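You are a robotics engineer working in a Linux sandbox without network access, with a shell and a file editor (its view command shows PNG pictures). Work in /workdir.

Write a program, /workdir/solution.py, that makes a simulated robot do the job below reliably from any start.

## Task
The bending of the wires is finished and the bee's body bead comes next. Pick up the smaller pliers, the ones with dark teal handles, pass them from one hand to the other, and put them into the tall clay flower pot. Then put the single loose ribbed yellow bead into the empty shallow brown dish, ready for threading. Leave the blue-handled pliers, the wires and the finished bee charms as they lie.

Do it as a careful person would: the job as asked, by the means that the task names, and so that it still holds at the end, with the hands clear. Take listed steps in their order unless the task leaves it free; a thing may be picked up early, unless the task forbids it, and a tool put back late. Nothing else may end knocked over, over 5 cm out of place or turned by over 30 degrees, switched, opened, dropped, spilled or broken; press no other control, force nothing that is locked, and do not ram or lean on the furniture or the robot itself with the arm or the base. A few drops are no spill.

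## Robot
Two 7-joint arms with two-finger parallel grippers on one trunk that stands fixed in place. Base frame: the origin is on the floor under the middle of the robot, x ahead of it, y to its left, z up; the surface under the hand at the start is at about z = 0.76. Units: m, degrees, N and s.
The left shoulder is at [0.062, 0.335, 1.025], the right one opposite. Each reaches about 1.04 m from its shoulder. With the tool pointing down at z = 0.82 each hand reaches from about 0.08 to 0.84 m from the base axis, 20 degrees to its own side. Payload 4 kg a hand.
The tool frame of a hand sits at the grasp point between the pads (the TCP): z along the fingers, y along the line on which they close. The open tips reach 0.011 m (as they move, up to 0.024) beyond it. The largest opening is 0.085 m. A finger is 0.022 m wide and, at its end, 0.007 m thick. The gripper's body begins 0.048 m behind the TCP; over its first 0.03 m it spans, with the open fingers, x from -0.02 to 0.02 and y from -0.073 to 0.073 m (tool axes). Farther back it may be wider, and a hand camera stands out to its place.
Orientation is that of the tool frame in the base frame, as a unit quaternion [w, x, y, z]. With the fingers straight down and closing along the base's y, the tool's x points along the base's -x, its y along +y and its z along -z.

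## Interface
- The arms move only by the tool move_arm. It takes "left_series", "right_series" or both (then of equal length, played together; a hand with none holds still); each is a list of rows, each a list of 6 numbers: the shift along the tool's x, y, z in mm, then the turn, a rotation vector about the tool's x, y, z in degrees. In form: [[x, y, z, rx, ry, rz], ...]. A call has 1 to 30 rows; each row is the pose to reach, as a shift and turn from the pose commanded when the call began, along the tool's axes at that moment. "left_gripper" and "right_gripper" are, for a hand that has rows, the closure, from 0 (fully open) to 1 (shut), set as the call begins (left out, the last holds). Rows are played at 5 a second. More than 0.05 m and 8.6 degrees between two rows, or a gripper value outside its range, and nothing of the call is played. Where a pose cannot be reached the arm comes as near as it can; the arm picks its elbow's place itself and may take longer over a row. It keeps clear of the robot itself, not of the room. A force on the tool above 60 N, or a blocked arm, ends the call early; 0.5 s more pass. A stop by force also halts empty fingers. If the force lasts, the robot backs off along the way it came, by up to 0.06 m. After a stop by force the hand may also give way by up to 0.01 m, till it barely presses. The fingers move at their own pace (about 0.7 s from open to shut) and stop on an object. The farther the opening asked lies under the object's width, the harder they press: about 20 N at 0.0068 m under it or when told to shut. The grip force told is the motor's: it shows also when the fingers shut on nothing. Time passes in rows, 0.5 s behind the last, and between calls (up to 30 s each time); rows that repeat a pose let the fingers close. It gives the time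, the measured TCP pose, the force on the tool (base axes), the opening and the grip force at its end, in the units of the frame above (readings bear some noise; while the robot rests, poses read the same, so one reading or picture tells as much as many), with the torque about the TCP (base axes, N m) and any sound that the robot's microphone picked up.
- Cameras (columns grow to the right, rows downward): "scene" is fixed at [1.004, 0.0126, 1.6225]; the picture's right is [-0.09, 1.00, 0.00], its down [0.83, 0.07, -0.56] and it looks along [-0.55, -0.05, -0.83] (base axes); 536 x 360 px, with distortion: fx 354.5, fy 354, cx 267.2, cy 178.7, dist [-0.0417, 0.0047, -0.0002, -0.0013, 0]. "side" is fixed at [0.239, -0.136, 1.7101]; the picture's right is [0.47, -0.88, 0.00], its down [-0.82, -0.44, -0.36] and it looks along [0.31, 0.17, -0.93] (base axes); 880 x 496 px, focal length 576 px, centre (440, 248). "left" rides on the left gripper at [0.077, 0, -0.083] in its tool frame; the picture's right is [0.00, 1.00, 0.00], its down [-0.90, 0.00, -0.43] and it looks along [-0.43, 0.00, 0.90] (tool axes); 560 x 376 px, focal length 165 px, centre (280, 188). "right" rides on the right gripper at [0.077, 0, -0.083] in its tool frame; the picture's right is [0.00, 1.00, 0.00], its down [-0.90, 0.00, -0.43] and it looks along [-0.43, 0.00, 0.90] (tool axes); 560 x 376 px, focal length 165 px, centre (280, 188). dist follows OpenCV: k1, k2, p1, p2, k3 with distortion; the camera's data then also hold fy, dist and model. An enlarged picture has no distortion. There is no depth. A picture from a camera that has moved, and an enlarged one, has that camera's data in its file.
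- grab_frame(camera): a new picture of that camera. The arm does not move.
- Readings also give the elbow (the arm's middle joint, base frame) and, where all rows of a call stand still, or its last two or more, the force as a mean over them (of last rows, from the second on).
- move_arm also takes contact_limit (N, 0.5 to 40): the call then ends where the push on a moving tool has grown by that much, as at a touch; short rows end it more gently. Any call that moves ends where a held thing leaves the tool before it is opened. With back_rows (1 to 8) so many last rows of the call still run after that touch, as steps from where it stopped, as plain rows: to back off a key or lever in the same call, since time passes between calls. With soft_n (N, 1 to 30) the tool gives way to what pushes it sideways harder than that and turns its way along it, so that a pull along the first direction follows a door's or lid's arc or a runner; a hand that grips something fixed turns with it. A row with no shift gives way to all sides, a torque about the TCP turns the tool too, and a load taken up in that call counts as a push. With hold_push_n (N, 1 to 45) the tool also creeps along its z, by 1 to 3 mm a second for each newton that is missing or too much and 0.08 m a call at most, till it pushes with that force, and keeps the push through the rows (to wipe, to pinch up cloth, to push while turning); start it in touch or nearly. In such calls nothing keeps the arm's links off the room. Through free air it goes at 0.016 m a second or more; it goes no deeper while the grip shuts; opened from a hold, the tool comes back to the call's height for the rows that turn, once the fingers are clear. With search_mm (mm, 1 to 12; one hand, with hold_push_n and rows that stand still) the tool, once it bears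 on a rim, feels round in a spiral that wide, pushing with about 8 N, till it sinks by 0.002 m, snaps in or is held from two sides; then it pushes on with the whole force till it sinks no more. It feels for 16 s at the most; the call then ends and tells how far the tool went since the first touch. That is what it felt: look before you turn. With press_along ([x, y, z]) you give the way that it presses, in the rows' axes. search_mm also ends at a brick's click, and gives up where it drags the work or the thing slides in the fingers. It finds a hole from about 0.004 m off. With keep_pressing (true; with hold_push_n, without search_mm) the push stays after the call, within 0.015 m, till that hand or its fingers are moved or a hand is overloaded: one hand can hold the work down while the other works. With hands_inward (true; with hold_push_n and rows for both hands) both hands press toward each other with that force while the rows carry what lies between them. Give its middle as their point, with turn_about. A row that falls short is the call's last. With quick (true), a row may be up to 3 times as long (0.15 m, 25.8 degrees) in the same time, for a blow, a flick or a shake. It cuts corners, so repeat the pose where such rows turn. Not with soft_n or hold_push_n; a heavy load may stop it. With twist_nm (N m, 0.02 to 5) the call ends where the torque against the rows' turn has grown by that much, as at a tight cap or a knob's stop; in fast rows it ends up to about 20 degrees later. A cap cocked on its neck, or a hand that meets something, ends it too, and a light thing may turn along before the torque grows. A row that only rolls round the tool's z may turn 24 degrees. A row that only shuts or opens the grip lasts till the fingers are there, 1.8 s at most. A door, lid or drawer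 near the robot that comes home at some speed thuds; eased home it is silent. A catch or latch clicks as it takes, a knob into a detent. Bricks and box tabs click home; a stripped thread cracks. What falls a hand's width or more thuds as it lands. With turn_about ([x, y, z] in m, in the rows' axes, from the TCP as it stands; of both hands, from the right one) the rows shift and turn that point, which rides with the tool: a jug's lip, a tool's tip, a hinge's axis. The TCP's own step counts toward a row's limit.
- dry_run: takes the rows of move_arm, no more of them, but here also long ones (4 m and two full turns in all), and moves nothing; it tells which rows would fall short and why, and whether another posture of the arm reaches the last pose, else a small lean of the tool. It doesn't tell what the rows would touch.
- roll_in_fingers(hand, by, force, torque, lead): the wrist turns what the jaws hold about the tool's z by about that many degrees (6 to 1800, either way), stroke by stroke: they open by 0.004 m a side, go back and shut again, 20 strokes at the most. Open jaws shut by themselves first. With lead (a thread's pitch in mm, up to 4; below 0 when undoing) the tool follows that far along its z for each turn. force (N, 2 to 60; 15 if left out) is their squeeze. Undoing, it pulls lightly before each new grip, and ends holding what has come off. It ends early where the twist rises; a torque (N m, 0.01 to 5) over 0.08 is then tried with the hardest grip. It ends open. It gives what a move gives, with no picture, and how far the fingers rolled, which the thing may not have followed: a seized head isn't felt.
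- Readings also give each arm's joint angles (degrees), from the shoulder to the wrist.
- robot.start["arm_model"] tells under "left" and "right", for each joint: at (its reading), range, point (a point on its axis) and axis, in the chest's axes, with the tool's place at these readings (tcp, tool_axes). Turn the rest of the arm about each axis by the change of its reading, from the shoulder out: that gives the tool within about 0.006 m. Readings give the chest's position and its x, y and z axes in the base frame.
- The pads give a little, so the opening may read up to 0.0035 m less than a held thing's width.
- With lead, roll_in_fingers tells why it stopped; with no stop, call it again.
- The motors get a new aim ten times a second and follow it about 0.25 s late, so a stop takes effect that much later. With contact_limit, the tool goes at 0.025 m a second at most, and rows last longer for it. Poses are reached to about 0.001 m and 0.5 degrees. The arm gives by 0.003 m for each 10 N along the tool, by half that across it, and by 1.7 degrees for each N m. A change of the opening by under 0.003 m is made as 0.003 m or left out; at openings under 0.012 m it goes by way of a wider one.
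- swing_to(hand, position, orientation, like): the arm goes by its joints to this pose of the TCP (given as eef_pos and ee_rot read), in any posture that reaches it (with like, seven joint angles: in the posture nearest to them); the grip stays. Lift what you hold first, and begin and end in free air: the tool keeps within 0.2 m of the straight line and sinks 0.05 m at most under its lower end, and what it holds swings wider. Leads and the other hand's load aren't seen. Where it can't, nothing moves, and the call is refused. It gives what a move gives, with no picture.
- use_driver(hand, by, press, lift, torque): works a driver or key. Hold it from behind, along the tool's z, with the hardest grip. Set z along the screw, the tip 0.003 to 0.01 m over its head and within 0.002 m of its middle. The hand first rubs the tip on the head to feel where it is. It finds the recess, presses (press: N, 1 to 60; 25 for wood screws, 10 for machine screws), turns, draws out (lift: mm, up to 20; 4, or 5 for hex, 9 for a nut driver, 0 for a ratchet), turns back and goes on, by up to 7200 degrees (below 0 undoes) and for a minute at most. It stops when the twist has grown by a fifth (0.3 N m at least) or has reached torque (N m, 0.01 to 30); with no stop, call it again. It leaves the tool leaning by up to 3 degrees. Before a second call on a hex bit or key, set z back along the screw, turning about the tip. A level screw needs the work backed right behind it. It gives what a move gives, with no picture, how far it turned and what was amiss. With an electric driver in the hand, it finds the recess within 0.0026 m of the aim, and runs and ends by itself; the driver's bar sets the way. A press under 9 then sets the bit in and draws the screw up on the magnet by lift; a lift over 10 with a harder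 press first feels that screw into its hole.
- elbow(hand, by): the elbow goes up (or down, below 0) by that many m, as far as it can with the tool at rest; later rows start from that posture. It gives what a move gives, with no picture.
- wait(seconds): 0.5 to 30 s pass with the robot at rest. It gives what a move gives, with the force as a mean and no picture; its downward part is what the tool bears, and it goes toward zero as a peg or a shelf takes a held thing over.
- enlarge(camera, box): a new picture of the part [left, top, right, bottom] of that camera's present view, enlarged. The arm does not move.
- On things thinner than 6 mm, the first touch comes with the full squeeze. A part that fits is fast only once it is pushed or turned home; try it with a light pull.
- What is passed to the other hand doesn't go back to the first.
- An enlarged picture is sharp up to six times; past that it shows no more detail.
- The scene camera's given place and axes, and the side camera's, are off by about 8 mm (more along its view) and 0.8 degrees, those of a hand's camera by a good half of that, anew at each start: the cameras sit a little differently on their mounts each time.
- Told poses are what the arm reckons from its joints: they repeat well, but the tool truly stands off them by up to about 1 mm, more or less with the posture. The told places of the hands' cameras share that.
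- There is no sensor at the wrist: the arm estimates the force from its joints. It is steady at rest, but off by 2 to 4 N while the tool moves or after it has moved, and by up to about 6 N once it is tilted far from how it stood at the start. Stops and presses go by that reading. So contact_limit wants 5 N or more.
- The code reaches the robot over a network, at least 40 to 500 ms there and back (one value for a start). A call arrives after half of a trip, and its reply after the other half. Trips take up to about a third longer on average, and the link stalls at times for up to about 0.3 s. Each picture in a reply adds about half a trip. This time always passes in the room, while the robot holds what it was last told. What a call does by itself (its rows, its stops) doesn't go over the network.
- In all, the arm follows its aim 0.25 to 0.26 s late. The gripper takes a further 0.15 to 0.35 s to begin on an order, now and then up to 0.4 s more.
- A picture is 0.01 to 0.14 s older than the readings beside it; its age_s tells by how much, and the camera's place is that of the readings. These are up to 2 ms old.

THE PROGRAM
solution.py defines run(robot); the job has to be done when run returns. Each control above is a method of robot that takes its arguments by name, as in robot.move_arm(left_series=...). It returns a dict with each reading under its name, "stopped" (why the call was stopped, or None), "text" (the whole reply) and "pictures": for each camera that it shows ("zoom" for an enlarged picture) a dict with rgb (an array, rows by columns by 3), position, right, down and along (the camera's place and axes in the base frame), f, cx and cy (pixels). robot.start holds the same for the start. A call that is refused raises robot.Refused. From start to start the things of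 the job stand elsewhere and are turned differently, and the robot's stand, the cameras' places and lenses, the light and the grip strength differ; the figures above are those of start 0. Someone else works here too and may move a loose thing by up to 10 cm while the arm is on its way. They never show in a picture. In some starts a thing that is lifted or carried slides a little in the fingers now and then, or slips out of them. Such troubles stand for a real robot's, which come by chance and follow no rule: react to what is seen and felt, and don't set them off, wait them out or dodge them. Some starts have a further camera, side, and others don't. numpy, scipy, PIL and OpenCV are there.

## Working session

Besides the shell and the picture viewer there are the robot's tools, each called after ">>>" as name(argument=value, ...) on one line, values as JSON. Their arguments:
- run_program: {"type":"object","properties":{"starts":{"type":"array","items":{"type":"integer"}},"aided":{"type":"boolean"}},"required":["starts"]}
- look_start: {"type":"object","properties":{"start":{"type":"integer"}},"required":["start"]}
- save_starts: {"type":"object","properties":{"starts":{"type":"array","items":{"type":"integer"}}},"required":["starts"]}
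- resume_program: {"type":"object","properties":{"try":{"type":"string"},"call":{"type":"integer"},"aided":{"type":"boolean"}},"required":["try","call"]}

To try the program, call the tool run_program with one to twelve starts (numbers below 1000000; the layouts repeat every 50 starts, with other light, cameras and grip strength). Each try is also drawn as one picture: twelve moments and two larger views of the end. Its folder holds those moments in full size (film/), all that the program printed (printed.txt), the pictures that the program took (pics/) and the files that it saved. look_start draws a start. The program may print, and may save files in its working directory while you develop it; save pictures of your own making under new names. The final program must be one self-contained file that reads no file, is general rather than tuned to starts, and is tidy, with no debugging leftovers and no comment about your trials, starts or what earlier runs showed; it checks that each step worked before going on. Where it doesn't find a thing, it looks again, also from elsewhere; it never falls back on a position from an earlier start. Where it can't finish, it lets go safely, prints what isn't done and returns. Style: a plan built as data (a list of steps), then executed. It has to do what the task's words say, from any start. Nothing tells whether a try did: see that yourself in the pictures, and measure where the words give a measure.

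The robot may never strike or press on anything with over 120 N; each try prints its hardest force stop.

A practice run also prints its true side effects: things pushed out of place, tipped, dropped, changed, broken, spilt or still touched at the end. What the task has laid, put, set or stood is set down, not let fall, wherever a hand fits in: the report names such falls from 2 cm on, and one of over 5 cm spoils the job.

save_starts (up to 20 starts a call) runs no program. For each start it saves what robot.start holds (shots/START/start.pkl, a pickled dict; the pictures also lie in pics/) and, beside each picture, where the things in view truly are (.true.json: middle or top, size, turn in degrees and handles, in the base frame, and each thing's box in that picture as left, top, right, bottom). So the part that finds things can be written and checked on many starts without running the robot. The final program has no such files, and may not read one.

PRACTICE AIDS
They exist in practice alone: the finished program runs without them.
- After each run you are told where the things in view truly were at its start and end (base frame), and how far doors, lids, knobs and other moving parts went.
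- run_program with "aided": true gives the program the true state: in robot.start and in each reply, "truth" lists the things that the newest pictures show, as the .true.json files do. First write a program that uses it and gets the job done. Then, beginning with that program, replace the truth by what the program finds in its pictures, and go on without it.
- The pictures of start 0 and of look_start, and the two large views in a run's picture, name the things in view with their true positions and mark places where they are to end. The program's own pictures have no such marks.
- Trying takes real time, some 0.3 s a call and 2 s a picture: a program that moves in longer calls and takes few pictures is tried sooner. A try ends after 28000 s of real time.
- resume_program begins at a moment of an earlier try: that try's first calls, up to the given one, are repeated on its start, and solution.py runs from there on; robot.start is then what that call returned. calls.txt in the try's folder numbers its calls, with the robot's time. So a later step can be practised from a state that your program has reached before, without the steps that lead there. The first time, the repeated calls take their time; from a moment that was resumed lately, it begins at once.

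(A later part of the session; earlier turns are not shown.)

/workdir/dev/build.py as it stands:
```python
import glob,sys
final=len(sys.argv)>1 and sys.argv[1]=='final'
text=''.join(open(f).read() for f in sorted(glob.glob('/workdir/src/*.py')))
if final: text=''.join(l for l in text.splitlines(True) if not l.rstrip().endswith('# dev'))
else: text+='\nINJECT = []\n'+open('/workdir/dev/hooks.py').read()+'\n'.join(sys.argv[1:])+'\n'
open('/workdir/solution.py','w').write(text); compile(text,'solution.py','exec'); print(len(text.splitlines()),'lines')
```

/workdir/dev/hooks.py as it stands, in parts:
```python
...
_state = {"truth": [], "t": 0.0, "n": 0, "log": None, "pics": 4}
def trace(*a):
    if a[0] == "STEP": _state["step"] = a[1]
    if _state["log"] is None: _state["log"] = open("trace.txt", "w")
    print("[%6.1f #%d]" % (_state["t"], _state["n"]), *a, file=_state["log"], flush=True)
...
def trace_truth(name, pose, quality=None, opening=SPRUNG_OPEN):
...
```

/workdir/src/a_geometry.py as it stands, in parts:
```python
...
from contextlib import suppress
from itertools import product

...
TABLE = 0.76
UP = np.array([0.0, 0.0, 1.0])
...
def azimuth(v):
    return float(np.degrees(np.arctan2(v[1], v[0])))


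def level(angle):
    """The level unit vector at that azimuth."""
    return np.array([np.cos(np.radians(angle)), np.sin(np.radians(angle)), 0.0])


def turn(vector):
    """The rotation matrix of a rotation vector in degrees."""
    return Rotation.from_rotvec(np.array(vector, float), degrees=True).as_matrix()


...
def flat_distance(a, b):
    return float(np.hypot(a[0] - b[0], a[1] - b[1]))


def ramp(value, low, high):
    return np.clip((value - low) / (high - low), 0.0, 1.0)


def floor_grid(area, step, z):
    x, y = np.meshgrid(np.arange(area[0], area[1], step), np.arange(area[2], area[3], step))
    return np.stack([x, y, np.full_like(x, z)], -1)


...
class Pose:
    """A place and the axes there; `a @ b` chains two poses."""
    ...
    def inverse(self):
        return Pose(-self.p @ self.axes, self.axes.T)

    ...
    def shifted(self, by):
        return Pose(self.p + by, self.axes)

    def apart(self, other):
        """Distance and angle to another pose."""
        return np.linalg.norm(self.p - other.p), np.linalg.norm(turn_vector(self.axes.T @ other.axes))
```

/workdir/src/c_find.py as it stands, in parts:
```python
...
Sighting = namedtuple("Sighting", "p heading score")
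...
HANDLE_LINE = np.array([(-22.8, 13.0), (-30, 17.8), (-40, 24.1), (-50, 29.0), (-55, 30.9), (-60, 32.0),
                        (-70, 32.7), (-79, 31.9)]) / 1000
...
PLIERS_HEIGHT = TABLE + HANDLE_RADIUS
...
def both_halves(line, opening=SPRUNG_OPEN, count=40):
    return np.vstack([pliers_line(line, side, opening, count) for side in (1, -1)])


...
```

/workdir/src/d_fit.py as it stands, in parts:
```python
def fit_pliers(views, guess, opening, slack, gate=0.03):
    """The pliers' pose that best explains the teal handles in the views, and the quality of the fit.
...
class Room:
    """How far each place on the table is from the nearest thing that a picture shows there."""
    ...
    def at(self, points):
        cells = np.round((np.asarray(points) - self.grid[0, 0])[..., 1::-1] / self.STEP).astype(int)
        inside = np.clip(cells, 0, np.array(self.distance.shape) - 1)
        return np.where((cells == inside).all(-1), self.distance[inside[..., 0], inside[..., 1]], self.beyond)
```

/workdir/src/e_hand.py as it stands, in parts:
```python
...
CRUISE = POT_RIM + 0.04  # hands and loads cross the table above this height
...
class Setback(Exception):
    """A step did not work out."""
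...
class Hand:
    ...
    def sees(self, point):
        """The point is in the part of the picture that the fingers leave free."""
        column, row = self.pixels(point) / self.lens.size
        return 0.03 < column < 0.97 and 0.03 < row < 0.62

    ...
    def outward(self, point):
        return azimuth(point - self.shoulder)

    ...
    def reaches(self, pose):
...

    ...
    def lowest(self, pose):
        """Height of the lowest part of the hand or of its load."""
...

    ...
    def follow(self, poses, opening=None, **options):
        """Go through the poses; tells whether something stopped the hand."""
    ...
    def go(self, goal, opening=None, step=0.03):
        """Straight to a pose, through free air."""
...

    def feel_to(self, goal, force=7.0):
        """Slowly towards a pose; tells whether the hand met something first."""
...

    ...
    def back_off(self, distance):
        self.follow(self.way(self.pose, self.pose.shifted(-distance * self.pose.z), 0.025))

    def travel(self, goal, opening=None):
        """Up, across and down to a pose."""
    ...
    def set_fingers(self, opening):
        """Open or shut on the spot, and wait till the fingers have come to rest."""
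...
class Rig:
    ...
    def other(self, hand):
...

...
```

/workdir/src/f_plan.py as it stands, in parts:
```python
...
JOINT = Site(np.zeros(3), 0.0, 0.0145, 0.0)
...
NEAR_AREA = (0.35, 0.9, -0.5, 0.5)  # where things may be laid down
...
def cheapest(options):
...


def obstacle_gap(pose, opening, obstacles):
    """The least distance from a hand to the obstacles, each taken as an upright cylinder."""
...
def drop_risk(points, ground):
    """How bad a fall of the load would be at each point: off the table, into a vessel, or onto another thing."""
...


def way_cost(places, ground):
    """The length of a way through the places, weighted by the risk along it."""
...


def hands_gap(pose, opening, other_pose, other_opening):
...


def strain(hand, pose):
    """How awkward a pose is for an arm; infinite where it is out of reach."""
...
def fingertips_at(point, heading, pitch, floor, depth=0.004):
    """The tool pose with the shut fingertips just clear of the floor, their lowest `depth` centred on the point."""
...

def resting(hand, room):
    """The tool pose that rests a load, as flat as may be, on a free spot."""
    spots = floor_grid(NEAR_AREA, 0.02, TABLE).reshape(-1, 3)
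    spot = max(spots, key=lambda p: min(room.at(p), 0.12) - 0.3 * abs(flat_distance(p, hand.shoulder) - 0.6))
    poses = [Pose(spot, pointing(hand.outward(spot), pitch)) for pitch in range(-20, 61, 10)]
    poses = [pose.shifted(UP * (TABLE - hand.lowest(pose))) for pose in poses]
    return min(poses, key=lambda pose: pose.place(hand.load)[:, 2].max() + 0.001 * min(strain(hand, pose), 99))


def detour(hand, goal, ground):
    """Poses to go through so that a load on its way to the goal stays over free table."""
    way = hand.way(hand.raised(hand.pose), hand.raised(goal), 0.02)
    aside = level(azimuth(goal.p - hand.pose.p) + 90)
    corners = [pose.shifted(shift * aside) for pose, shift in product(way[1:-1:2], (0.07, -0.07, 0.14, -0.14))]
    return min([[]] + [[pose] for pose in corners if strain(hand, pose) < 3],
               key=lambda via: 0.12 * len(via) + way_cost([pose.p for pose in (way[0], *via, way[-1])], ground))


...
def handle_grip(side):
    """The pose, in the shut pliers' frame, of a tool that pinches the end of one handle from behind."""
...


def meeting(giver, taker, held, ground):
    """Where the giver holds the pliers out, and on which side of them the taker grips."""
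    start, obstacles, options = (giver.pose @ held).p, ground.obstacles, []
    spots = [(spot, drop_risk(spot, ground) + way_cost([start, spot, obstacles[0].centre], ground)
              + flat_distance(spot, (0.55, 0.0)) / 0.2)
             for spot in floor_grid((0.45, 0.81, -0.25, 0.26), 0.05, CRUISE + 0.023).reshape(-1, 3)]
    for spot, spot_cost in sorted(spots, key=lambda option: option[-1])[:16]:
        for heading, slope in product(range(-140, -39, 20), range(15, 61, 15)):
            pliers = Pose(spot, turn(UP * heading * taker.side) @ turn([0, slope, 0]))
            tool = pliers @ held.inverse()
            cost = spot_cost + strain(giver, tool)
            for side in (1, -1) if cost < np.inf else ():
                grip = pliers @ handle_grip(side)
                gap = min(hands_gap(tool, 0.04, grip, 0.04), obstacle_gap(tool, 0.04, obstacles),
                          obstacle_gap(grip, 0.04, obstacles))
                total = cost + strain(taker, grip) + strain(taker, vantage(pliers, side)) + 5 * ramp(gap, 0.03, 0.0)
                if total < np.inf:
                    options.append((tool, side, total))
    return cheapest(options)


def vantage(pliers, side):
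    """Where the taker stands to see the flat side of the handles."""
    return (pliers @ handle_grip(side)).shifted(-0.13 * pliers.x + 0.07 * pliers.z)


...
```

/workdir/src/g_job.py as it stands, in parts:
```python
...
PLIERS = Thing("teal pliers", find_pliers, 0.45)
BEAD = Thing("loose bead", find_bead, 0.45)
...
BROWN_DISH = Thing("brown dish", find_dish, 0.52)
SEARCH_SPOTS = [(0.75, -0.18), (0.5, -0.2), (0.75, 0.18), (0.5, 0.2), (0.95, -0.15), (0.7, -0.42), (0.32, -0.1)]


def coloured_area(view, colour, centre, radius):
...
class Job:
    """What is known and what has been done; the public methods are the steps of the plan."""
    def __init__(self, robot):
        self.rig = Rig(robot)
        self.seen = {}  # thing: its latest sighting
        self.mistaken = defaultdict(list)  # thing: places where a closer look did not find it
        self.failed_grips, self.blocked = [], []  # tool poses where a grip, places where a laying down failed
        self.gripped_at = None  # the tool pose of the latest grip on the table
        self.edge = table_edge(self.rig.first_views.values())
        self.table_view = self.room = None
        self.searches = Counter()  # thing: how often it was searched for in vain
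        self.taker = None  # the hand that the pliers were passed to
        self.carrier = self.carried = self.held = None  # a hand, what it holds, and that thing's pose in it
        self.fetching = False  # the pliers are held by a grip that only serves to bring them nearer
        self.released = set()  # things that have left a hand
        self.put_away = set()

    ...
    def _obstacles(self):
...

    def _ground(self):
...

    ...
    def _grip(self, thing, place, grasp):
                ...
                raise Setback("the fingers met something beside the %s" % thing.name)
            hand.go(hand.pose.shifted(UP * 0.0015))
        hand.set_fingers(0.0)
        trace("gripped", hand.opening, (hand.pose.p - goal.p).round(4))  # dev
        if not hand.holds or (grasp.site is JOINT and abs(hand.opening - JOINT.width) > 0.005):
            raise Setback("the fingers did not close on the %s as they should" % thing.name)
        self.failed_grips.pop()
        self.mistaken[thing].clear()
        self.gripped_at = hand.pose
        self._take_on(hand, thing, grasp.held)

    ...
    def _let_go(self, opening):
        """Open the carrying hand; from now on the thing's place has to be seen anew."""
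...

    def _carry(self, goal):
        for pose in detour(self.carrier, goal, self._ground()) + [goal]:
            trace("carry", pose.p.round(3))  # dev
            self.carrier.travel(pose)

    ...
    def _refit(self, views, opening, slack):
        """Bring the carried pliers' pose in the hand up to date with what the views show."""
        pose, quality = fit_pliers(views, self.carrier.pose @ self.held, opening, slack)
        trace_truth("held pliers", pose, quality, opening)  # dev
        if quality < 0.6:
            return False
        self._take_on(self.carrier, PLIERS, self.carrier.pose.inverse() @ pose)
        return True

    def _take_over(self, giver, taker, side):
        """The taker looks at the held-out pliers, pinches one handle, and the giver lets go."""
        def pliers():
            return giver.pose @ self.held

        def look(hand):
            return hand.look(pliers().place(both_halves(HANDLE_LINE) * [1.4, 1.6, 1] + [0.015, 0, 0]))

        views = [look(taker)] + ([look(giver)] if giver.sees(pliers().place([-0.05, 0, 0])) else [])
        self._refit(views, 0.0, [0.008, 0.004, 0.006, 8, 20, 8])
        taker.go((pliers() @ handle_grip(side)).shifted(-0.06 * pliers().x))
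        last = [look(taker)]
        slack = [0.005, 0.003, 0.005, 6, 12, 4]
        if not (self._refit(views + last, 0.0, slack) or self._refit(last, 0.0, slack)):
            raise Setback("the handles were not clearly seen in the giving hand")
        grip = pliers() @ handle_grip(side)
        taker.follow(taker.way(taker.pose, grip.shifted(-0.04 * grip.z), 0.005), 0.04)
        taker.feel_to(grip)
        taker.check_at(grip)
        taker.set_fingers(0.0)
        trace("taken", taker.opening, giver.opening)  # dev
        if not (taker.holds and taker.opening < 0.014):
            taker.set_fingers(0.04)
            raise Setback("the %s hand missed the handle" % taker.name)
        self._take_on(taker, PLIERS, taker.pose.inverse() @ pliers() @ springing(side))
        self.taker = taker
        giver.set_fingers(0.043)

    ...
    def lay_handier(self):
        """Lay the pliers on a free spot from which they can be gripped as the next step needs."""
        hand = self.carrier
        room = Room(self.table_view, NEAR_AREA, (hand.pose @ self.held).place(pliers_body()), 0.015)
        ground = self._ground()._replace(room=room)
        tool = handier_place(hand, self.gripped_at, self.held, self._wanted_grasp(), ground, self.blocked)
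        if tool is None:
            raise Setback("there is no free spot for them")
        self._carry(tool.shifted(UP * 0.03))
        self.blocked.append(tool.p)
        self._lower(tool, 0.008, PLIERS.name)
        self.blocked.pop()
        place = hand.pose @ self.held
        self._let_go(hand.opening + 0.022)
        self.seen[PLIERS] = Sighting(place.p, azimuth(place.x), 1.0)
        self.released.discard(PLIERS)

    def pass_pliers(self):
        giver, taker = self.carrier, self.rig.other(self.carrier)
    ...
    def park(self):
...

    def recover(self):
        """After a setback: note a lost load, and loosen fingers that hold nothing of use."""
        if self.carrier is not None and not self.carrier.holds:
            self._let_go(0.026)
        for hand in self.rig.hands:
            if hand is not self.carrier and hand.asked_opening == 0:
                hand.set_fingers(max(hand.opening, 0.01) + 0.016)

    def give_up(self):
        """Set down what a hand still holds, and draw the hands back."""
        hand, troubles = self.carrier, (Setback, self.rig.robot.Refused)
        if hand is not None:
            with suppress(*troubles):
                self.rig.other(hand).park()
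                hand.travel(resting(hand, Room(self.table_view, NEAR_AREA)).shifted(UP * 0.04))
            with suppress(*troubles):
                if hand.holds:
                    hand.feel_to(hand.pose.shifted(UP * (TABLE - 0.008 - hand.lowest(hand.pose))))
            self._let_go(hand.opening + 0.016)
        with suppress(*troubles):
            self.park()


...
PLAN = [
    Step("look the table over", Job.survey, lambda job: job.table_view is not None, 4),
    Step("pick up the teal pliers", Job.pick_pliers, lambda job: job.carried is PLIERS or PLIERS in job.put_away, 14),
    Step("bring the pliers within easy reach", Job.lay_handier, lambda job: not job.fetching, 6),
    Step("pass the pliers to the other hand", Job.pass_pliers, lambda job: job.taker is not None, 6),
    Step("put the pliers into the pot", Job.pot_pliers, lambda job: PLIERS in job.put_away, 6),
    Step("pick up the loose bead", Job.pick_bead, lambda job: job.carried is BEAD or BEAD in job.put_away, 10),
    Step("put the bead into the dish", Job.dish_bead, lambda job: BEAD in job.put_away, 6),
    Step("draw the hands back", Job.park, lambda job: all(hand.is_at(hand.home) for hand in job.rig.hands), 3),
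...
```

```bash
cd /workdir; python3 - <<'E'
def edit(p,pairs):
    s=open(p).read()
    for a,b in pairs:
        assert s.count(a)==1,(a,s.count(a)); s=s.replace(a,b)
    open(p,'w').write(s)
edit('src/a_geometry.py',[("from itertools import product","from itertools import islice, product")])
s=open('src/f_plan.py').read()
a=s.index('def meeting('); b=s.index('def vantage(')
s=s[:a]+'''def swivelled(held, angle):
    """A load's pose in the tool frame after it has turned by that angle between the pads."""
    pads = Pose([0, 0, 0.015], np.eye(3))
    return pads @ Pose(np.zeros(3), turn([0, angle, 0])) @ pads.inverse() @ held


def meeting(giver, taker, held, ground):
    """Where the giver holds the pliers out, and on which side of them the taker grips."""
    start, obstacles = (giver.pose @ held).p, ground.obstacles

    def options(spot, spot_cost):
        for heading, slope in product(range(-140, -39, 20), range(15, 61, 15)):
            pliers = Pose(spot, turn(UP * heading * taker.side) @ turn([0, slope, 0]))
            tool = pliers @ held.inverse()
            cost = spot_cost + strain(giver, tool)
            for side in (1, -1) if cost < np.inf and tool.z[2] < 0.01 else ():
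                grip = pliers @ handle_grip(side)
                gap = min(hands_gap(tool, 0.04, grip, 0.04), obstacle_gap(tool, 0.04, obstacles),
                          obstacle_gap(grip, 0.04, obstacles))
                total = cost + strain(taker, grip) + strain(taker, vantage(pliers, side)) + 5 * ramp(gap, 0.03, 0.0)
                if total < np.inf and gap > 0:
                    yield tool, side, total

    spots = [(spot, drop_risk(spot, ground) + way_cost([start, spot, obstacles[0].centre], ground)
              + flat_distance(spot, (0.55, 0.0)) / 0.2)
             for spot in floor_grid((0.45, 0.81, -0.25, 0.26), 0.05, CRUISE + 0.023).reshape(-1, 3)]
    choices = (cheapest(options(*spot)) for spot in sorted(spots, key=lambda option: option[-1]))
    return cheapest(islice(filter(None, choices), 16))


'''+s[b:]
a=s.index('def resting('); b=s.index('def detour(')
s=s[:a]+'''def resting(hand, ground):
    """The tool pose with the fingertips on a free spot and the load as flat as may be."""
    spots = floor_grid(NEAR_AREA, 0.02, TABLE).reshape(-1, 3)
    costs = (drop_risk(spots, ground) + 6 * ramp(ground.room.at(spots), 0.12, 0.0)
             + np.abs(np.linalg.norm((spots - hand.shoulder)[:, :2], axis=1) - 0.6) / 0.07)
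    spot, options = spots[np.argmin(costs)], []
    for twist, pitch in product((0, 45, -45, 90, -90), range(-50, 51, 10)):
        pose = fingertips_at(spot, hand.outward(spot) + twist, pitch, TABLE)
        options.append((pose, np.ptp(pose.place(hand.load)[:, 2]) / 0.005 + min(strain(hand, pose), 99)
                        + 20 * ramp(obstacle_gap(pose, 0.04, ground.obstacles), 0.03, 0.0)))
    return cheapest(options)[0]


'''+s[b:]
open('src/f_plan.py','w').write(s)
edit('src/g_job.py',[
('''(0.7, -0.42), (0.32, -0.1)]
''','''(0.7, -0.42), (0.32, -0.1)]
SWIVELS = (0, 30, -30, 60, -60)  # turns between the pads under which held pliers are looked for
'''),
('''        self.fetching = False  # the pliers are held by a grip that only serves to bring them nearer
''','''        self.fetching = False  # the pliers are held by a grip that only serves to bring them nearer
        self.setbacks = 0  # since a hand last took something
'''),
('''        self.gripped_at = hand.pose
''','''        self.gripped_at, self.setbacks = hand.pose, 0
'''),
('''    def _carry(self, goal):
''','''    def _leave(self):
        """Let go of a load that rests on the table."""
        thing, place = self.carried, self.carrier.pose @ self.held
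        self._let_go(self.carrier.opening + 0.022)
        self.seen[thing] = Sighting(place.p + UP * (PLIERS_HEIGHT - place.p[2]), azimuth(place.x), 1.0)
        self.released.discard(thing)

    def _set_down(self):
        """Lay the load on a free spot, however it is held."""
        hand = self.carrier
        with suppress(Setback, self.rig.robot.Refused):
            self.rig.other(hand).park()
            tool = resting(hand, self._ground()._replace(room=Room(self.table_view, NEAR_AREA)))
            hand.travel(tool.shifted(UP * (TABLE + 0.03 - hand.lowest(tool))))
        with suppress(Setback, self.rig.robot.Refused):
            if hand.holds:
                hand.feel_to(hand.pose.shifted(UP * (TABLE + 0.01 - hand.pose.p[2])))
        self._leave()

    def _carry(self, goal):
'''),
('''        pose, quality = fit_pliers(views, self.carrier.pose @ self.held, opening, slack)
        trace_truth("held pliers", pose, quality, opening)  # dev
''','''        fits = []
        for angle in SWIVELS:
            fits.append(fit_pliers(views, self.carrier.pose @ swivelled(self.held, angle), opening, slack))
            if fits[0][1] > 0.85:
                break
        pose, quality = max(fits, key=lambda fit: round(fit[1], 1))
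        trace_truth("held pliers", pose, quality, opening)  # dev
        trace("fits", [round(fit[1], 2) for fit in fits], pose.apart(self.carrier.pose @ self.held))  # dev
'''),
('''        def look(hand):
            return hand.look(pliers().place(both_halves(HANDLE_LINE) * [1.4, 1.6, 1] + [0.015, 0, 0]))

        views = [look(taker)] + ([look(giver)] if giver.sees(pliers().place([-0.05, 0, 0])) else [])
        self._refit(views, 0.0, [0.008, 0.004, 0.006, 8, 20, 8])
        taker.go((pliers() @ handle_grip(side)).shifted(-0.06 * pliers().x))
        last = [look(taker)]
        slack = [0.005, 0.003, 0.005, 6, 12, 4]
        if not (self._refit(views + last, 0.0, slack) or self._refit(last, 0.0, slack)):
            raise Setback("the handles were not clearly seen in the giving hand")
        grip = pliers() @ handle_grip(side)
''','''        def look(hand, swivels):
            handles = both_halves(HANDLE_LINE) * [1.4, 1.6, 1] + [0.015, 0, 0]
            return hand.look(np.vstack([(giver.pose @ swivelled(self.held, a)).place(handles) for a in swivels]))

        def check(*choices, slack):
            expected = pliers()
            if not any(self._refit(views, 0.0, slack) for views in choices):
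                raise Setback("the handles were not clearly seen in the giving hand")
            if pliers().apart(expected)[1] > 22:
                raise Setback("the pliers have swivelled in the giving hand")

        first = [look(hand, SWIVELS[:3]) for hand in (taker, giver)
                 if hand is taker or hand.sees(pliers().place([-0.05, 0, 0]))]
        check(first, first[:1], slack=[0.008, 0.004, 0.006, 8, 20, 8])
        taker.go((pliers() @ handle_grip(side)).shifted(-0.06 * pliers().x))
        last = [look(taker, SWIVELS[:1])]
        check(first + last, last, slack=[0.005, 0.003, 0.005, 6, 12, 4])
        grip = pliers() @ handle_grip(side)
'''),
('''        self.taker = taker
''','''        self.taker, self.setbacks = taker, 0
'''),
('''        place = hand.pose @ self.held
        self._let_go(hand.opening + 0.022)
        self.seen[PLIERS] = Sighting(place.p, azimuth(place.x), 1.0)
        self.released.discard(PLIERS)

    def pass_pliers''','''        self._leave()

    def pass_pliers'''),
('''        """After a setback: note a lost load, and loosen fingers that hold nothing of use."""
''','''        """After a setback: note a lost load, loosen empty fingers, and give up a grip that keeps failing."""
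'''),
('''                hand.set_fingers(max(hand.opening, 0.01) + 0.016)
''','''                hand.set_fingers(max(hand.opening, 0.01) + 0.016)
        self.setbacks += 1
        if self.carrier is not None and self.setbacks >= 3:
            self._set_down()
'''),
('''        hand, troubles = self.carrier, (Setback, self.rig.robot.Refused)
        if hand is not None:
            with suppress(*troubles):
                self.rig.other(hand).park()
                hand.travel(resting(hand, Room(self.table_view, NEAR_AREA)).shifted(UP * 0.04))
            with suppress(*troubles):
                if hand.holds:
                    hand.feel_to(hand.pose.shifted(UP * (TABLE - 0.008 - hand.lowest(hand.pose))))
            self._let_go(hand.opening + 0.016)
        with suppress(*troubles):
''','''        if self.carrier is not None:
            self._set_down()
        with suppress(Setback, self.rig.robot.Refused):
'''),
('lambda job: not job.fetching, 6)','lambda job: not job.fetching, 9)'),
('lambda job: job.taker is not None, 6)','lambda job: job.taker is not None, 12)'),
('lambda job: PLIERS in job.put_away, 6)','lambda job: PLIERS in job.put_away, 9)'),
('lambda job: BEAD in job.put_away, 6)','lambda job: BEAD in job.put_away, 9)'),
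])
E
python3 dev/build.py; grep -n "_set_down" -A12 src/g_job.py | sed -n 1,14p
```

```text
1562 lines
203:    def _set_down(self):
204-        """Lay the load on a free spot, however it is held."""
205-        hand = self.carrier
206-        with suppress(Setback, self.rig.robot.Refused):
207-            self.rig.other(hand).park()
208-            tool = resting(hand, self._ground()._replace(room=Room(self.table_view, NEAR_AREA)))
209-            hand.travel(tool.shifted(UP * (TABLE + 0.03 - hand.lowest(tool))))
210-        with suppress(Setback, self.rig.robot.Refused):
211-            if hand.holds:
212-                hand.feel_to(hand.pose.shifted(UP * (TABLE + 0.01 - hand.pose.p[2])))
213-        self._leave()
214-
215-    def _carry(self, goal):
--
```

```bash
cd /workdir; sed -i 's/hand.feel_to(hand.pose.shifted(UP \* (TABLE + 0.01 - hand.pose.p\[2\])))/hand.feel_to(hand.pose.shifted(UP * (TABLE + TIP_REACH + 0.002 - hand.pose.p[2])))/' src/g_job.py; grep -n "TIP_REACH + 0.002" src/g_job.py
cat > dev/swivel_hook.py <<'E'
_grip0 = Job._grip
def _grip1(self, thing, place, grasp):
    _grip0(self, thing, place, grasp)
    if grasp.site is JOINT and not _state.get("swivelled"):
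        _state["swivelled"] = True
        hand = grasp.hand
        heading = azimuth(grasp.pose.x if abs(grasp.pitch) < 80 else place.x)
        sign = -1 if level(heading) @ place.x > 0 else 1
        poses = [fingertips_at(place.p, heading, grasp.pitch + sign * a, TABLE + 0.0005) for a in range(3, 52, 3)]
        poses = [p for p in poses if hand.reaches(p) and p.z[2] < -0.57 and obstacle_gap(p, 0.02, self._obstacles()) > 0.01]
        hand.follow(poses)
        trace("INJECTED swivel", 3 * len(poses), "lean was", grasp.lean)
Job._grip = _grip1
E
python3 dev/build.py "$(cat dev/swivel_hook.py)"
```

```text
212:                hand.feel_to(hand.pose.shifted(UP * (TABLE + TIP_REACH + 0.002 - hand.pose.p[2])))
1574 lines
```

>>> run_program(starts=[319,331,0,37,26,10], aided=true)

```text
start 319: the program ran to its end; ended at 170 s after 73 calls; force stops 0; side effects: none; picture: runs/021_start319/film.png
truly, at the start (base frame, m): round nose pliers middle [0.982, -0.295, 0.764], turned -56.0 degrees; clay plant pot middle [0.561, 0.311, 0.816], turned -129.0 degrees; ribbed bead middle [0.791, -0.118, 0.766], turned -33.0 degrees; bead dish middle [0.585, 0.044, 0.771], turned -128.0 degrees
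truly, at the end (base frame, m): round nose pliers middle [0.556, 0.324, 0.822], turned -85.0 degrees; clay plant pot middle [0.561, 0.311, 0.816], turned -129.0 degrees; ribbed bead middle [0.58, 0.042, 0.77], turned 39.0 degrees; bead dish middle [0.585, 0.044, 0.771], turned -128.0 degrees; pliers handle middle [0.586, 0.32, 0.835], turned to 22.6 degrees (shut 0.0, open 23.0); vise jaw middle [0.429, 0.72, 0.824], slid to 0.01 (shut 0.0, open 0.03); order card middle [0.5, -0.668, 0.76], turned -2.0 degrees; rubber stamp middle [0.605, -0.672, 0.799], turned -10.0 degrees; vise crank middle [0.378, 0.72, 0.792], turned to 900.0 degrees (shut 0.0, open 2690.0); wing dish middle [0.755, 0.475, 0.771], turned -90.0 degrees
truly, parts that move: vise jaw slides from 0 (shut) to 30 (open) mm: 10 at the start, 10 to 10 on the way, 10 at the end; vise crank turns from 0 (shut) to 2690 (open) degrees: 900 at the start, 900 to 900 on the way, 900 at the end; pliers handle turns from 0 (shut) to 23 (open) degrees: 22.6 at the start, -0 to 22.6 on the way, 22.6 at the end; scale tare button slides from 0 (shut) to 2 (open) mm: -0 at the start, -0 to -0 on the way, -0 at the end; stock drawer slides from 0 (shut) to 320 (open) mm: 0 at the start, 0 to 0 on the way, 0 at the end; pliers handle turns from 0 (shut) to 23 (open) degrees: -0 at the start, -0 to -0 on the way, -0 at the end; pliers handle turns from 0 (shut) to 34 (open) degrees: 0 at the start, 0 to 0 on the way, 0 at the end; pliers handle turns from 0 (shut) to 23 (open) degrees: 22.6 at the start, 22.6 to 22.6 on the way, 22.6 at the end
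All steps are done.
t=170 calls=73

start 331: the program ran to its end; ended at 154 s after 74 calls; force stops 0; side effects: none; picture: runs/021_start331/film.png
truly, at the start (base frame, m): round nose pliers middle [0.699, -0.017, 0.764], turned -135.0 degrees; clay plant pot middle [0.67, 0.293, 0.816], turned 63.0 degrees; ribbed bead middle [0.789, -0.089, 0.766], turned -41.0 degrees; bead dish middle [0.522, -0.109, 0.771], turned -74.0 degrees
truly, at the end (base frame, m): round nose pliers middle [0.66, 0.299, 0.82], turned -73.0 degrees; clay plant pot middle [0.67, 0.293, 0.816], turned 63.0 degrees; ribbed bead middle [0.52, -0.115, 0.77], turned 85.0 degrees; bead dish middle [0.522, -0.109, 0.771], turned -74.0 degrees; pliers handle middle [0.69, 0.303, 0.831], turned to 22.6 degrees (shut 0.0, open 23.0); order card middle [0.5, -0.618, 0.76], turned -2.0 degrees; rubber stamp middle [0.605, -0.622, 0.799], turned -10.0 degrees; vise jaw middle [0.429, 0.77, 0.824], slid to 0.01 (shut 0.0, open 0.03); pair of wings middle [0.736, 0.524, 0.765], turned -87.0 degrees; wing dish middle [0.755, 0.525, 0.771], turned -90.0 degrees; pair of wings middle [0.755, 0.527, 0.765], turned -94.0 degrees
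truly, parts that move: vise jaw slides from 0 (shut) to 30 (open) mm: 10 at the start, 10 to 10 on the way, 10 at the end; pliers handle turns from 0 (shut) to 23 (open) degrees: 22.6 at the start, 22.6 to 22.6 on the way, 22.6 at the end; pliers handle turns from 0 (shut) to 34 (open) degrees: 0 at the start, 0 to 0 on the way, 0 at the end; pliers handle turns from 0 (shut) to 23 (open) degrees: 22.6 at the start, 22.6 to 22.6 on the way, 22.6 at the end; stock drawer slides from 0 (shut) to 320 (open) mm: 0 at the start, 0 to 0 on the way, 0 at the end; pliers handle turns from 0 (shut) to 23 (open) degrees: 22.6 at the start, 22.6 to 22.6 on the way, 22.6 at the end; pliers handle turns from 0 (shut) to 23 (open) degrees: 22.6 at the start, 22.6 to 22.6 on the way, 22.6 at the end; pliers handle turns from 0 (shut) to 23 (open) degrees: -0 at the start, -0 to -0 on the way, -0 at the end
pick up the teal pliers: the teal pliers did not stay in place
pass the pliers to the other hand: the pliers have swivelled in the giving hand
All steps are done.
t=154 calls=74

start 0: the program ran to its end; ended at 175 s after 69 calls; force stops 0; side effects: none; picture: runs/021_start0/film.png
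truly, at the start (base frame, m): round nose pliers middle [0.714, -0.126, 0.764], turned -131.0 degrees; clay plant pot middle [0.56, 0.066, 0.816], turned 176.0 degrees; ribbed bead middle [0.81, -0.057, 0.766], turned -143.0 degrees; bead dish middle [0.51, -0.166, 0.771], turned 108.0 degrees
truly, at the end (base frame, m): round nose pliers middle [0.55, 0.072, 0.82], turned -80.0 degrees; clay plant pot middle [0.56, 0.066, 0.816], turned 176.0 degrees; ribbed bead middle [0.505, -0.167, 0.77], turned 160.0 degrees; bead dish middle [0.51, -0.166, 0.771], turned 108.0 degrees; rubber stamp middle [0.555, -0.572, 0.799], turned -10.0 degrees; order card middle [0.45, -0.568, 0.76], turned -2.0 degrees; ink pad middle [0.525, -0.685, 0.768], turned -90.0 degrees; pair of wings middle [0.686, 0.574, 0.765], turned -87.0 degrees; bee charm middle [0.726, -0.469, 0.765], turned -42.0 degrees; wing dish middle [0.705, 0.575, 0.771], turned -90.0 degrees; pair of wings middle [0.705, 0.577, 0.765], turned -94.0 degrees; bee charm middle [0.719, -0.327, 0.765], turned -55.0 degrees; pair of wings middle [0.724, 0.575, 0.765], turned -84.0 degrees; pliers handle middle [0.58, 0.075, 0.831], turned to 22.6 degrees (shut 0.0, open 23.0)
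truly, parts that move: pliers handle turns from 0 (shut) to 23 (open) degrees: 22.6 at the start, 22.6 to 22.6 on the way, 22.6 at the end; pliers handle turns from 0 (shut) to 34 (open) degrees: 0 at the start, 0 to 0 on the way, 0 at the end; stock drawer slides from 0 (shut) to 320 (open) mm: 0 at the start, 0 to 0 on the way, 0 at the end; pliers handle turns from 0 (shut) to 23 (open) degrees: -0 at the start, -0 to -0 on the way, -0 at the end; pliers handle turns from 0 (shut) to 23 (open) degrees: -0 at the start, -0 to -0 on the way, -0 at the end; pliers handle turns from 0 (shut) to 23 (open) degrees: -0 at the start, -0 to -0 on the way, -0 at the end; pliers handle turns from 0 (shut) to 23 (open) degrees: -0 at the start, -0 to -0 on the way, -0 at the end; pliers handle turns from 0 (shut) to 23 (open) degrees: -0 at the start, -0 to -0 on the way, -0 at the end
pass the pliers to the other hand: the pliers have swivelled in the giving hand
All steps are done.
t=175 calls=69

start 37: the program ran to its end; ended at 153 s after 70 calls; force stops 0; side effects: none; picture: runs/021_start37/film.png
truly, at the start (base frame, m): round nose pliers middle [0.824, -0.043, 0.764], turned -5.0 degrees; clay plant pot middle [0.673, 0.335, 0.816], turned 34.0 degrees; ribbed bead middle [0.814, 0.164, 0.766], turned -44.0 degrees; bead dish middle [0.506, -0.197, 0.771], turned 60.0 degrees; order card middle [0.5, -0.568, 0.76], turned -2.0 degrees
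truly, at the end (base frame, m): round nose pliers middle [0.673, 0.352, 0.824], turned -81.0 degrees; clay plant pot middle [0.673, 0.335, 0.816], turned 34.0 degrees; ribbed bead middle [0.506, -0.194, 0.77], turned -50.0 degrees; bead dish middle [0.506, -0.197, 0.771], turned 60.0 degrees; order card middle [0.5, -0.568, 0.76], turned -2.0 degrees; pliers handle middle [0.701, 0.345, 0.838], turned to 22.6 degrees (shut 0.0, open 23.0); rubber stamp middle [0.605, -0.572, 0.799], turned -10.0 degrees; ink pad middle [0.575, -0.685, 0.768], turned -90.0 degrees; pair of wings middle [0.736, 0.574, 0.765], turned -87.0 degrees
truly, parts that move: pliers handle turns from 0 (shut) to 23 (open) degrees: 22.6 at the start, 22.6 to 22.6 on the way, 22.6 at the end; pliers handle turns from 0 (shut) to 34 (open) degrees: 0 at the start, 0 to 0 on the way, 0 at the end; scale tare button slides from 0 (shut) to 2 (open) mm: -0 at the start, -0 to -0 on the way, -0 at the end; pliers handle turns from 0 (shut) to 23 (open) degrees: -0 at the start, -0 to -0 on the way, -0 at the end; pliers handle turns from 0 (shut) to 23 (open) degrees: -0 at the start, -0 to -0 on the way, -0 at the end; pliers handle turns from 0 (shut) to 23 (open) degrees: -0 at the start, -0 to -0 on the way, -0 at the end; stock drawer slides from 0 (shut) to 320 (open) mm: 0 at the start, 0 to 0 on the way, 0 at the end; pliers handle turns from 0 (shut) to 23 (open) degrees: -0 at the start, -0 to -0 on the way, -0 at the end
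All steps are done.
t=153 calls=70

start 26: the program ran to its end; ended at 144 s after 68 calls; force stops 0; side effects: none; picture: runs/021_start26/film.png
truly, at the start (base frame, m): round nose pliers middle [0.709, -0.308, 0.764], turned -160.0 degrees; clay plant pot middle [0.557, 0.285, 0.816], turned 72.0 degrees; ribbed bead middle [0.716, -0.093, 0.766], turned -63.0 degrees; bead dish middle [0.481, -0.005, 0.771], turned 17.0 degrees
truly, at the end (base frame, m): round nose pliers middle [0.553, 0.294, 0.82], turned -75.0 degrees; clay plant pot middle [0.557, 0.285, 0.816], turned 72.0 degrees; ribbed bead middle [0.481, -0.004, 0.77], turned 39.0 degrees; bead dish middle [0.481, -0.005, 0.771], turned 17.0 degrees; pliers handle middle [0.582, 0.294, 0.834], turned to 22.6 degrees (shut 0.0, open 23.0); vise jaw middle [0.429, 0.72, 0.824], slid to 0.01 (shut 0.0, open 0.03); order card middle [0.5, -0.668, 0.76], turned -2.0 degrees; rubber stamp middle [0.605, -0.672, 0.799], turned -10.0 degrees; vise crank middle [0.378, 0.72, 0.792], turned to 900.0 degrees (shut 0.0, open 2690.0); pair of wings middle [0.736, 0.474, 0.765], turned -87.0 degrees; wing dish middle [0.755, 0.475, 0.771], turned -90.0 degrees; pair of wings middle [0.755, 0.477, 0.765], turned -94.0 degrees; pair of wings middle [0.774, 0.475, 0.765], turned -84.0 degrees
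truly, parts that move: vise jaw slides from 0 (shut) to 30 (open) mm: 10 at the start, 10 to 10 on the way, 10 at the end; vise crank turns from 0 (shut) to 2690 (open) degrees: 900 at the start, 900 to 900 on the way, 900 at the end; pliers handle turns from 0 (shut) to 23 (open) degrees: 22.6 at the start, -0 to 22.6 on the way, 22.6 at the end; stock drawer slides from 0 (shut) to 320 (open) mm: 0 at the start, 0 to 0 on the way, 0 at the end; pliers handle turns from 0 (shut) to 23 (open) degrees: -0 at the start, -0 to -0 on the way, -0 at the end; pliers handle turns from 0 (shut) to 34 (open) degrees: 0 at the start, 0 to 0 on the way, 0 at the end; pliers handle turns from 0 (shut) to 23 (open) degrees: -0 at the start, -0 to -0 on the way, -0 at the end; pliers handle turns from 0 (shut) to 23 (open) degrees: -0 at the start, -0 to -0 on the way, -0 at the end
pass the pliers to the other hand: the pliers have swivelled in the giving hand
All steps are done.
t=144 calls=68

start 10: the program ran to its end; ended at 134 s after 60 calls; force stops 0; side effects: none; picture: runs/021_start10/film.png
truly, at the start (base frame, m): round nose pliers middle [0.714, -0.314, 0.764], turned -35.0 degrees; clay plant pot middle [0.483, 0.223, 0.816], turned -79.0 degrees; ribbed bead middle [0.814, -0.176, 0.766], turned 0.0 degrees; bead dish middle [0.643, -0.042, 0.771], turned -169.0 degrees
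truly, at the end (base frame, m): round nose pliers middle [0.481, 0.238, 0.823], turned -89.0 degrees; clay plant pot middle [0.483, 0.223, 0.816], turned -79.0 degrees; ribbed bead middle [0.641, -0.044, 0.77], turned 24.0 degrees; bead dish middle [0.643, -0.042, 0.771], turned -169.0 degrees; pliers handle middle [0.509, 0.23, 0.836], turned to 22.6 degrees (shut 0.0, open 23.0); vise jaw middle [0.429, 0.72, 0.824], slid to 0.01 (shut 0.0, open 0.03); order card middle [0.5, -0.668, 0.76], turned -2.0 degrees; rubber stamp middle [0.605, -0.672, 0.799], turned -10.0 degrees; vise crank middle [0.378, 0.72, 0.792], turned to 900.0 degrees (shut 0.0, open 2690.0); pair of wings middle [0.736, 0.474, 0.765], turned -87.0 degrees; wing dish middle [0.755, 0.475, 0.771], turned -90.0 degrees; pair of wings middle [0.755, 0.477, 0.765], turned -94.0 degrees; pair of wings middle [0.774, 0.475, 0.765], turned -84.0 degrees
truly, parts that move: vise jaw slides from 0 (shut) to 30 (open) mm: 10 at the start, 10 to 10 on the way, 10 at the end; vise crank turns from 0 (shut) to 2690 (open) degrees: 900 at the start, 900 to 900 on the way, 900 at the end; pliers handle turns from 0 (shut) to 23 (open) degrees: 22.6 at the start, -0 to 22.6 on the way, 22.6 at the end; stock drawer slides from 0 (shut) to 320 (open) mm: 0 at the start, 0 to 0 on the way, 0 at the end; pliers handle turns from 0 (shut) to 23 (open) degrees: -0 at the start, -0 to -0 on the way, -0 at the end; pliers handle turns from 0 (shut) to 34 (open) degrees: 0 at the start, 0 to 0 on the way, 0 at the end; tool drawer slides from 0 (shut) to 320 (open) mm: 0 at the start, 0 to 0 on the way, 0 at the end; pliers handle turns from 0 (shut) to 23 (open) degrees: -0 at the start, -0 to -0 on the way, -0 at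 the end
All steps are done.
t=134 calls=60
```

```bash
cd /workdir; for d in runs/021_start*; do echo == $d; grep -E "INJECTED|fits|held pliers|PRINT|carry|taken|stopped|fell|short" $d/trace.txt | cut -c1-190; done
```

```text
== runs/021_start0
[  43.5 #16] INJECTED swivel 51 lean was 0.0
[  43.5 #16] carry [ 0.647 -0.114  0.949]
[  53.1 #20]     held pliers [ 0.6503 -0.0977  0.9383] -101 0.9438202247191011 hinge [-1. -3. -8.] handle [-59.  -3.  -8.] half [-36.   7. -11.] axis [ 0.   -0.26 -0.97] now -0.0
[  53.1 #20] fits [0.94] (np.float64(0.004011573948019213), np.float64(46.582898647841596))
[  60.5 #22] PRINT pass the pliers to the other hand: the pliers have swivelled in the giving hand
[  60.5 #22] carry [ 0.649 -0.12   0.931]
[  68.1 #26]     held pliers [ 0.6514 -0.0961  0.9342] -98 0.9425742574257425 hinge [ 1. -2. -5.] handle [-57.   0.  -1.] half [-34.  10.  -3.] axis [-0.05 -0.05 -1.  ] now -0.0
[  68.1 #26] fits [0.94] (np.float64(0.004365887917249204), np.float64(12.206717723402214))
[  72.2 #28]     held pliers [ 0.6511 -0.0942  0.9332] -98 0.9708491761723701 hinge [ 2. -1. -3.] handle [-56.   0.  -1.] half [-33.  10.  -2.] axis [-0.02 -0.01 -1.  ] now -0.0
[  72.2 #28] fits [0.97] (np.float64(0.002041507113454586), np.float64(3.1066546120261203))
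[  80.9 #31] taken 0.0096 0.0143
[  92.4 #36] carry [0.568 0.089 1.039]
[ 102.2 #40]     held pliers [0.5492 0.0782 0.9505] -50 1.0 hinge [-0. -3. -2.] handle [-58. -14.  -1.] half [-32.  14.  -1.] axis [-0.    0.01 -1.  ] now 22.6
[ 102.2 #40] fits [1.0] (np.float64(0.0016977925494100204), np.float64(1.7636802000342326))
[ 149.1 #58] carry [ 0.493 -0.164  0.947]
[ 174.6 #69] PRINT All steps are done.
== runs/021_start10
[  36.6 #16] INJECTED swivel 12 lean was 0.0
[  36.6 #16] carry [0.653 0.133 0.945]
[  45.1 #19]     held pliers [0.6518 0.1505 0.9403] -78 1.0 hinge [ 1. -2. -2.] handle [-57.  -0.  -0.] half [-33.  10.  -2.] axis [-0.02 -0.01 -1.  ] now -0.0
[  45.1 #19] fits [1.0] (np.float64(0.004547183820497433), np.float64(7.122378661912317))
[  47.1 #21]     held pliers [0.6523 0.1508 0.9411] -77 1.0 hinge [ 2. -2. -2.] handle [-56.  -1.  -1.] half [-32.   9.  -2.] axis [-0.02 -0.01 -1.  ] now -0.0
[  47.1 #21] fits [1.0] (np.float64(0.0011649941039559237), np.float64(0.5237510651349992))
[  54.6 #24] taken 0.0096 0.0144
[  63.3 #27] carry [0.489 0.249 1.039]
[  71.3 #31]     held pliers [0.4665 0.2379 0.9511] -50 1.0 hinge [ 1. -2. -2.] handle [-57. -12.  -1.] half [-31.  17.  -2.] axis [-0.02  0.01 -0.99] now 22.6
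[  71.3 #31] fits [1.0] (np.float64(0.001835452246741354), np.float64(0.9340025233232951))
[ 111.2 #49] carry [ 0.605 -0.062  0.947]
[ 133.8 #60] PRINT All steps are done.
== runs/021_start26
[  36.1 #16] INJECTED swivel 51 lean was 0.0
[  36.1 #16] carry [0.647 0.083 0.945]
[  45.7 #20]     held pliers [0.6504 0.107  0.933 ] -102 1.0 hinge [-1. -1.  2.] handle [-58.  -1.   3.] half [-35.  10.   2.] axis [-0.01  0.05 -1.  ] now -0.0
[  45.7 #20] fits [0.78, 0.57, 0.95, 0.0, 1.0] (np.float64(0.0068622094957295175), np.float64(39.493890768780794))
[  48.0 #21]   . move_arm left 5 [0.6643, 0.1835, 1.2229] o 0.0853 F [-1.6, 0.6, -1.0] [-1, 50, -10, 2, -25, 116, -11] ['left hand out of reach, approached as far as the arm can: row 4 (row 
[  51.8 #22] PRINT pass the pliers to the other hand: the pliers have swivelled in the giving hand
[  51.8 #22] carry [0.645 0.073 0.935]
[  57.2 #26]     held pliers [0.6499 0.0971 0.9362] -99 0.9089147286821705 hinge [-2. -0. -1.] handle [-60.   0.   0.] half [-37.  10.  -0.] axis [-0.03  0.   -1.  ] now -0.0
[  57.2 #26] fits [0.91] (np.float64(0.0032219630452288623), np.float64(4.193906674194332))
[  59.0 #28]     held pliers [0.6501 0.0974 0.9373] -99 0.9275 hinge [-1. -1. -1.] handle [-59.   0.  -1.] half [-35.  10.  -1.] axis [-0.02 -0.01 -1.  ] now -0.0
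[  59.0 #28] fits [0.93] (np.float64(0.0013545517555367359), np.float64(1.107076692001011))
[  66.5 #31] taken 0.0096 0.0143
[  76.2 #35] carry [0.57  0.311 1.038]
[  83.6 #39]     held pliers [0.5437 0.3058 0.9507] -73 1.0 hinge [-2.  1. -0.] handle [-60. -11.   0.] half [-34.  18.  -0.] axis [-0.01  0.01 -1.  ] now 22.6
[  83.6 #39] fits [1.0] (np.float64(0.0037595997990306777), np.float64(2.7880025477827415))
[ 123.2 #57] carry [ 0.464 -0.015  0.947]
[ 143.8 #68] PRINT All steps are done.
== runs/021_start319
[  35.9 #15] carry [ 0.627 -0.321  0.813]
[  68.8 #28] INJECTED swivel 36 lean was 0.0
[  68.8 #28] carry [ 0.703 -0.114  0.949]
[  77.0 #31]     held pliers [ 0.6984 -0.1037  0.9406] -80 1.0 hinge [ 2.  2. -5.] handle [-55.   1.  -4.] half [-32.  12.  -5.] axis [-0.02 -0.02 -1.  ] now -0.0
[  77.0 #31] fits [1.0] (np.float64(0.008618004774250308), np.float64(18.432943996493048))
[  79.2 #33]     held pliers [ 0.6978 -0.1051  0.9375] -80 1.0 hinge [-0.  3. -3.] handle [-59.   2.  -2.] half [-35.  13.  -3.] axis [-0.02 -0.02 -1.  ] now -0.0
[  79.2 #33] fits [1.0] (np.float64(0.0036813504101249313), np.float64(0.3319593622291581))
[  86.7 #36] taken 0.0097 0.0152
[  95.2 #39] carry [0.788 0.133 1.   ]
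[  98.5 #40] carry [0.564 0.339 1.04 ]
[ 106.4 #44]     held pliers [0.5468 0.3269 0.9497] -38 1.0 hinge [ 0. -1. -2.] handle [-57. -11.  -3.] half [-32.  17.  -2.] axis [-0.01 -0.   -1.  ] now 22.6
[ 106.4 #44] fits [1.0] (np.float64(0.0023382216564383556), np.float64(1.204976872669013))
[ 147.1 #62] carry [0.552 0.023 0.947]
[ 170.2 #73] PRINT All steps are done.
== runs/021_start331
[  26.4 #12] PRINT pick up the teal pliers: the teal pliers did not stay in place
[  43.2 #22] INJECTED swivel 51 lean was 0.0
[  43.2 #22] carry [0.647 0.083 0.945]
[  51.2 #26]     held pliers [0.6545 0.1058 0.9373] -101 0.9547244094488189 hinge [ 1. -3. -4.] handle [-57.  -2.  -6.] half [-33.   8.  -6.] axis [ 0.02 -0.08 -1.  ] now -0.0
[  51.2 #26] fits [0.48, 0.73, 0.95, 0.09, 1.0] (np.float64(0.007797508802070087), np.float64(50.5880599263809))
[  53.4 #27]   . move_arm left 4 [0.6668, 0.1817, 1.2209] o 0.0852 F [-1.1, 1.6, 3.0] [-2, 51, -9, 2, -26, 116, -11] ['left hand out of reach, approached as far as the arm can: row 3 (row 3:
[  57.3 #28] PRINT pass the pliers to the other hand: the pliers have swivelled in the giving hand
[  57.3 #28] carry [0.645 0.025 0.933]
[  63.1 #32]     held pliers [0.6508 0.052  0.9335] -99 0.9439071566731141 hinge [ 2. -3. -2.] handle [-56.  -2.  -0.] half [-33.   9.  -1.] axis [-0.02 -0.04 -1.  ] now -0.0
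[  63.1 #32] fits [0.94] (np.float64(0.0027564654971395197), np.float64(3.30952574122271))
[  65.1 #34]     held pliers [0.6509 0.0527 0.9323] -99 0.9811083123425692 hinge [ 2. -3. -1.] handle [-56.  -2.  -1.] half [-32.   9.  -1.] axis [-0.01 -0.02 -1.  ] now -0.0
[  65.1 #34] fits [0.98] (np.float64(0.001152198816717295), np.float64(1.1389765773774816))
[  72.3 #37] taken 0.0096 0.0144
[  82.0 #41] carry [0.677 0.314 1.039]
[  90.0 #45]     held pliers [0.6723 0.302  0.9434] -21 1.0 hinge [-2. -3. -1.] handle [-59. -14.  -1.] half [-33.  14.  -1.] axis [ 0.   -0.01 -1.  ] now 22.6
[  90.0 #45] fits [1.0] (np.float64(0.016791764166362095), np.float64(8.217588919880777))
[ 128.6 #63] carry [ 0.472 -0.083  0.947]
[ 154.2 #74] PRINT All steps are done.
== runs/021_start37
[  36.1 #16] INJECTED swivel 6 lean was 38.00000000000002
[  36.1 #16] carry [ 0.644 -0.073  0.816]
[  61.4 #28] carry [ 0.653 -0.067  0.945]
[  71.0 #31]     held pliers [ 0.6506 -0.0494  0.9378] -78 1.0 hinge [ 1. -1. -1.] handle [-57.   1.   0.] half [-33.  11.  -0.] axis [-0.02 -0.01 -0.99] now -0.0
[  71.0 #31] fits [1.0] (np.float64(0.002512537085311549), np.float64(2.09682205170164))
[  72.8 #33]     held pliers [ 0.6507 -0.049   0.9388] -78 1.0 hinge [ 1. -1. -1.] handle [-56.   0.   0.] half [-32.  11.  -0.] axis [-0.02 -0.01 -0.99] now -0.0
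[  72.8 #33] fits [1.0] (np.float64(0.0012350204539285207), np.float64(0.1516165987273168))
[  79.6 #36] taken 0.0096 0.0144
[  87.7 #39] carry [0.678 0.364 1.039]
[  96.5 #43]     held pliers [0.6584 0.3533 0.948 ] -44 1.0 hinge [ 1. -0. -1.] handle [-56. -11.  -0.] half [-31.  16.  -1.] axis [ 0.01 -0.01 -1.  ] now 22.6
[  96.5 #43] fits [1.0] (np.float64(0.001420489075990083), np.float64(1.059798291159887))
[ 129.8 #59] carry [ 0.641 -0.107  0.944]
[ 134.0 #60] carry [ 0.481 -0.169  0.947]
[ 153.3 #70] PRINT All steps are done.
```

```bash
cd /workdir; sed -i 's/self.follow(self.way(self.pose, self.pose.shifted(-distance \* self.pose.z), 0.025))/self.follow(self.way(self.pose, self.drawn_in(self.pose.shifted(-distance * self.pose.z)), 0.025))/' src/e_hand.py; grep -n "def back_off" -A1 src/e_hand.py
cat > dev/fail_hook.py <<'E'
def _failing(step):
    left = [3]
    def action(job):
        if left[0]:
            left[0] -= 1
            raise Setback("test")
        step.action(job)
    return step._replace(action=action)
for _i in (3, 4, 6): PLAN[_i] = _failing(PLAN[_i])
E
python3 dev/build.py "$(cat dev/fail_hook.py)"
```

```text
205:    def back_off(self, distance):
206-        self.follow(self.way(self.pose, self.drawn_in(self.pose.shifted(-distance * self.pose.z)), 0.025))
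1570 lines
```

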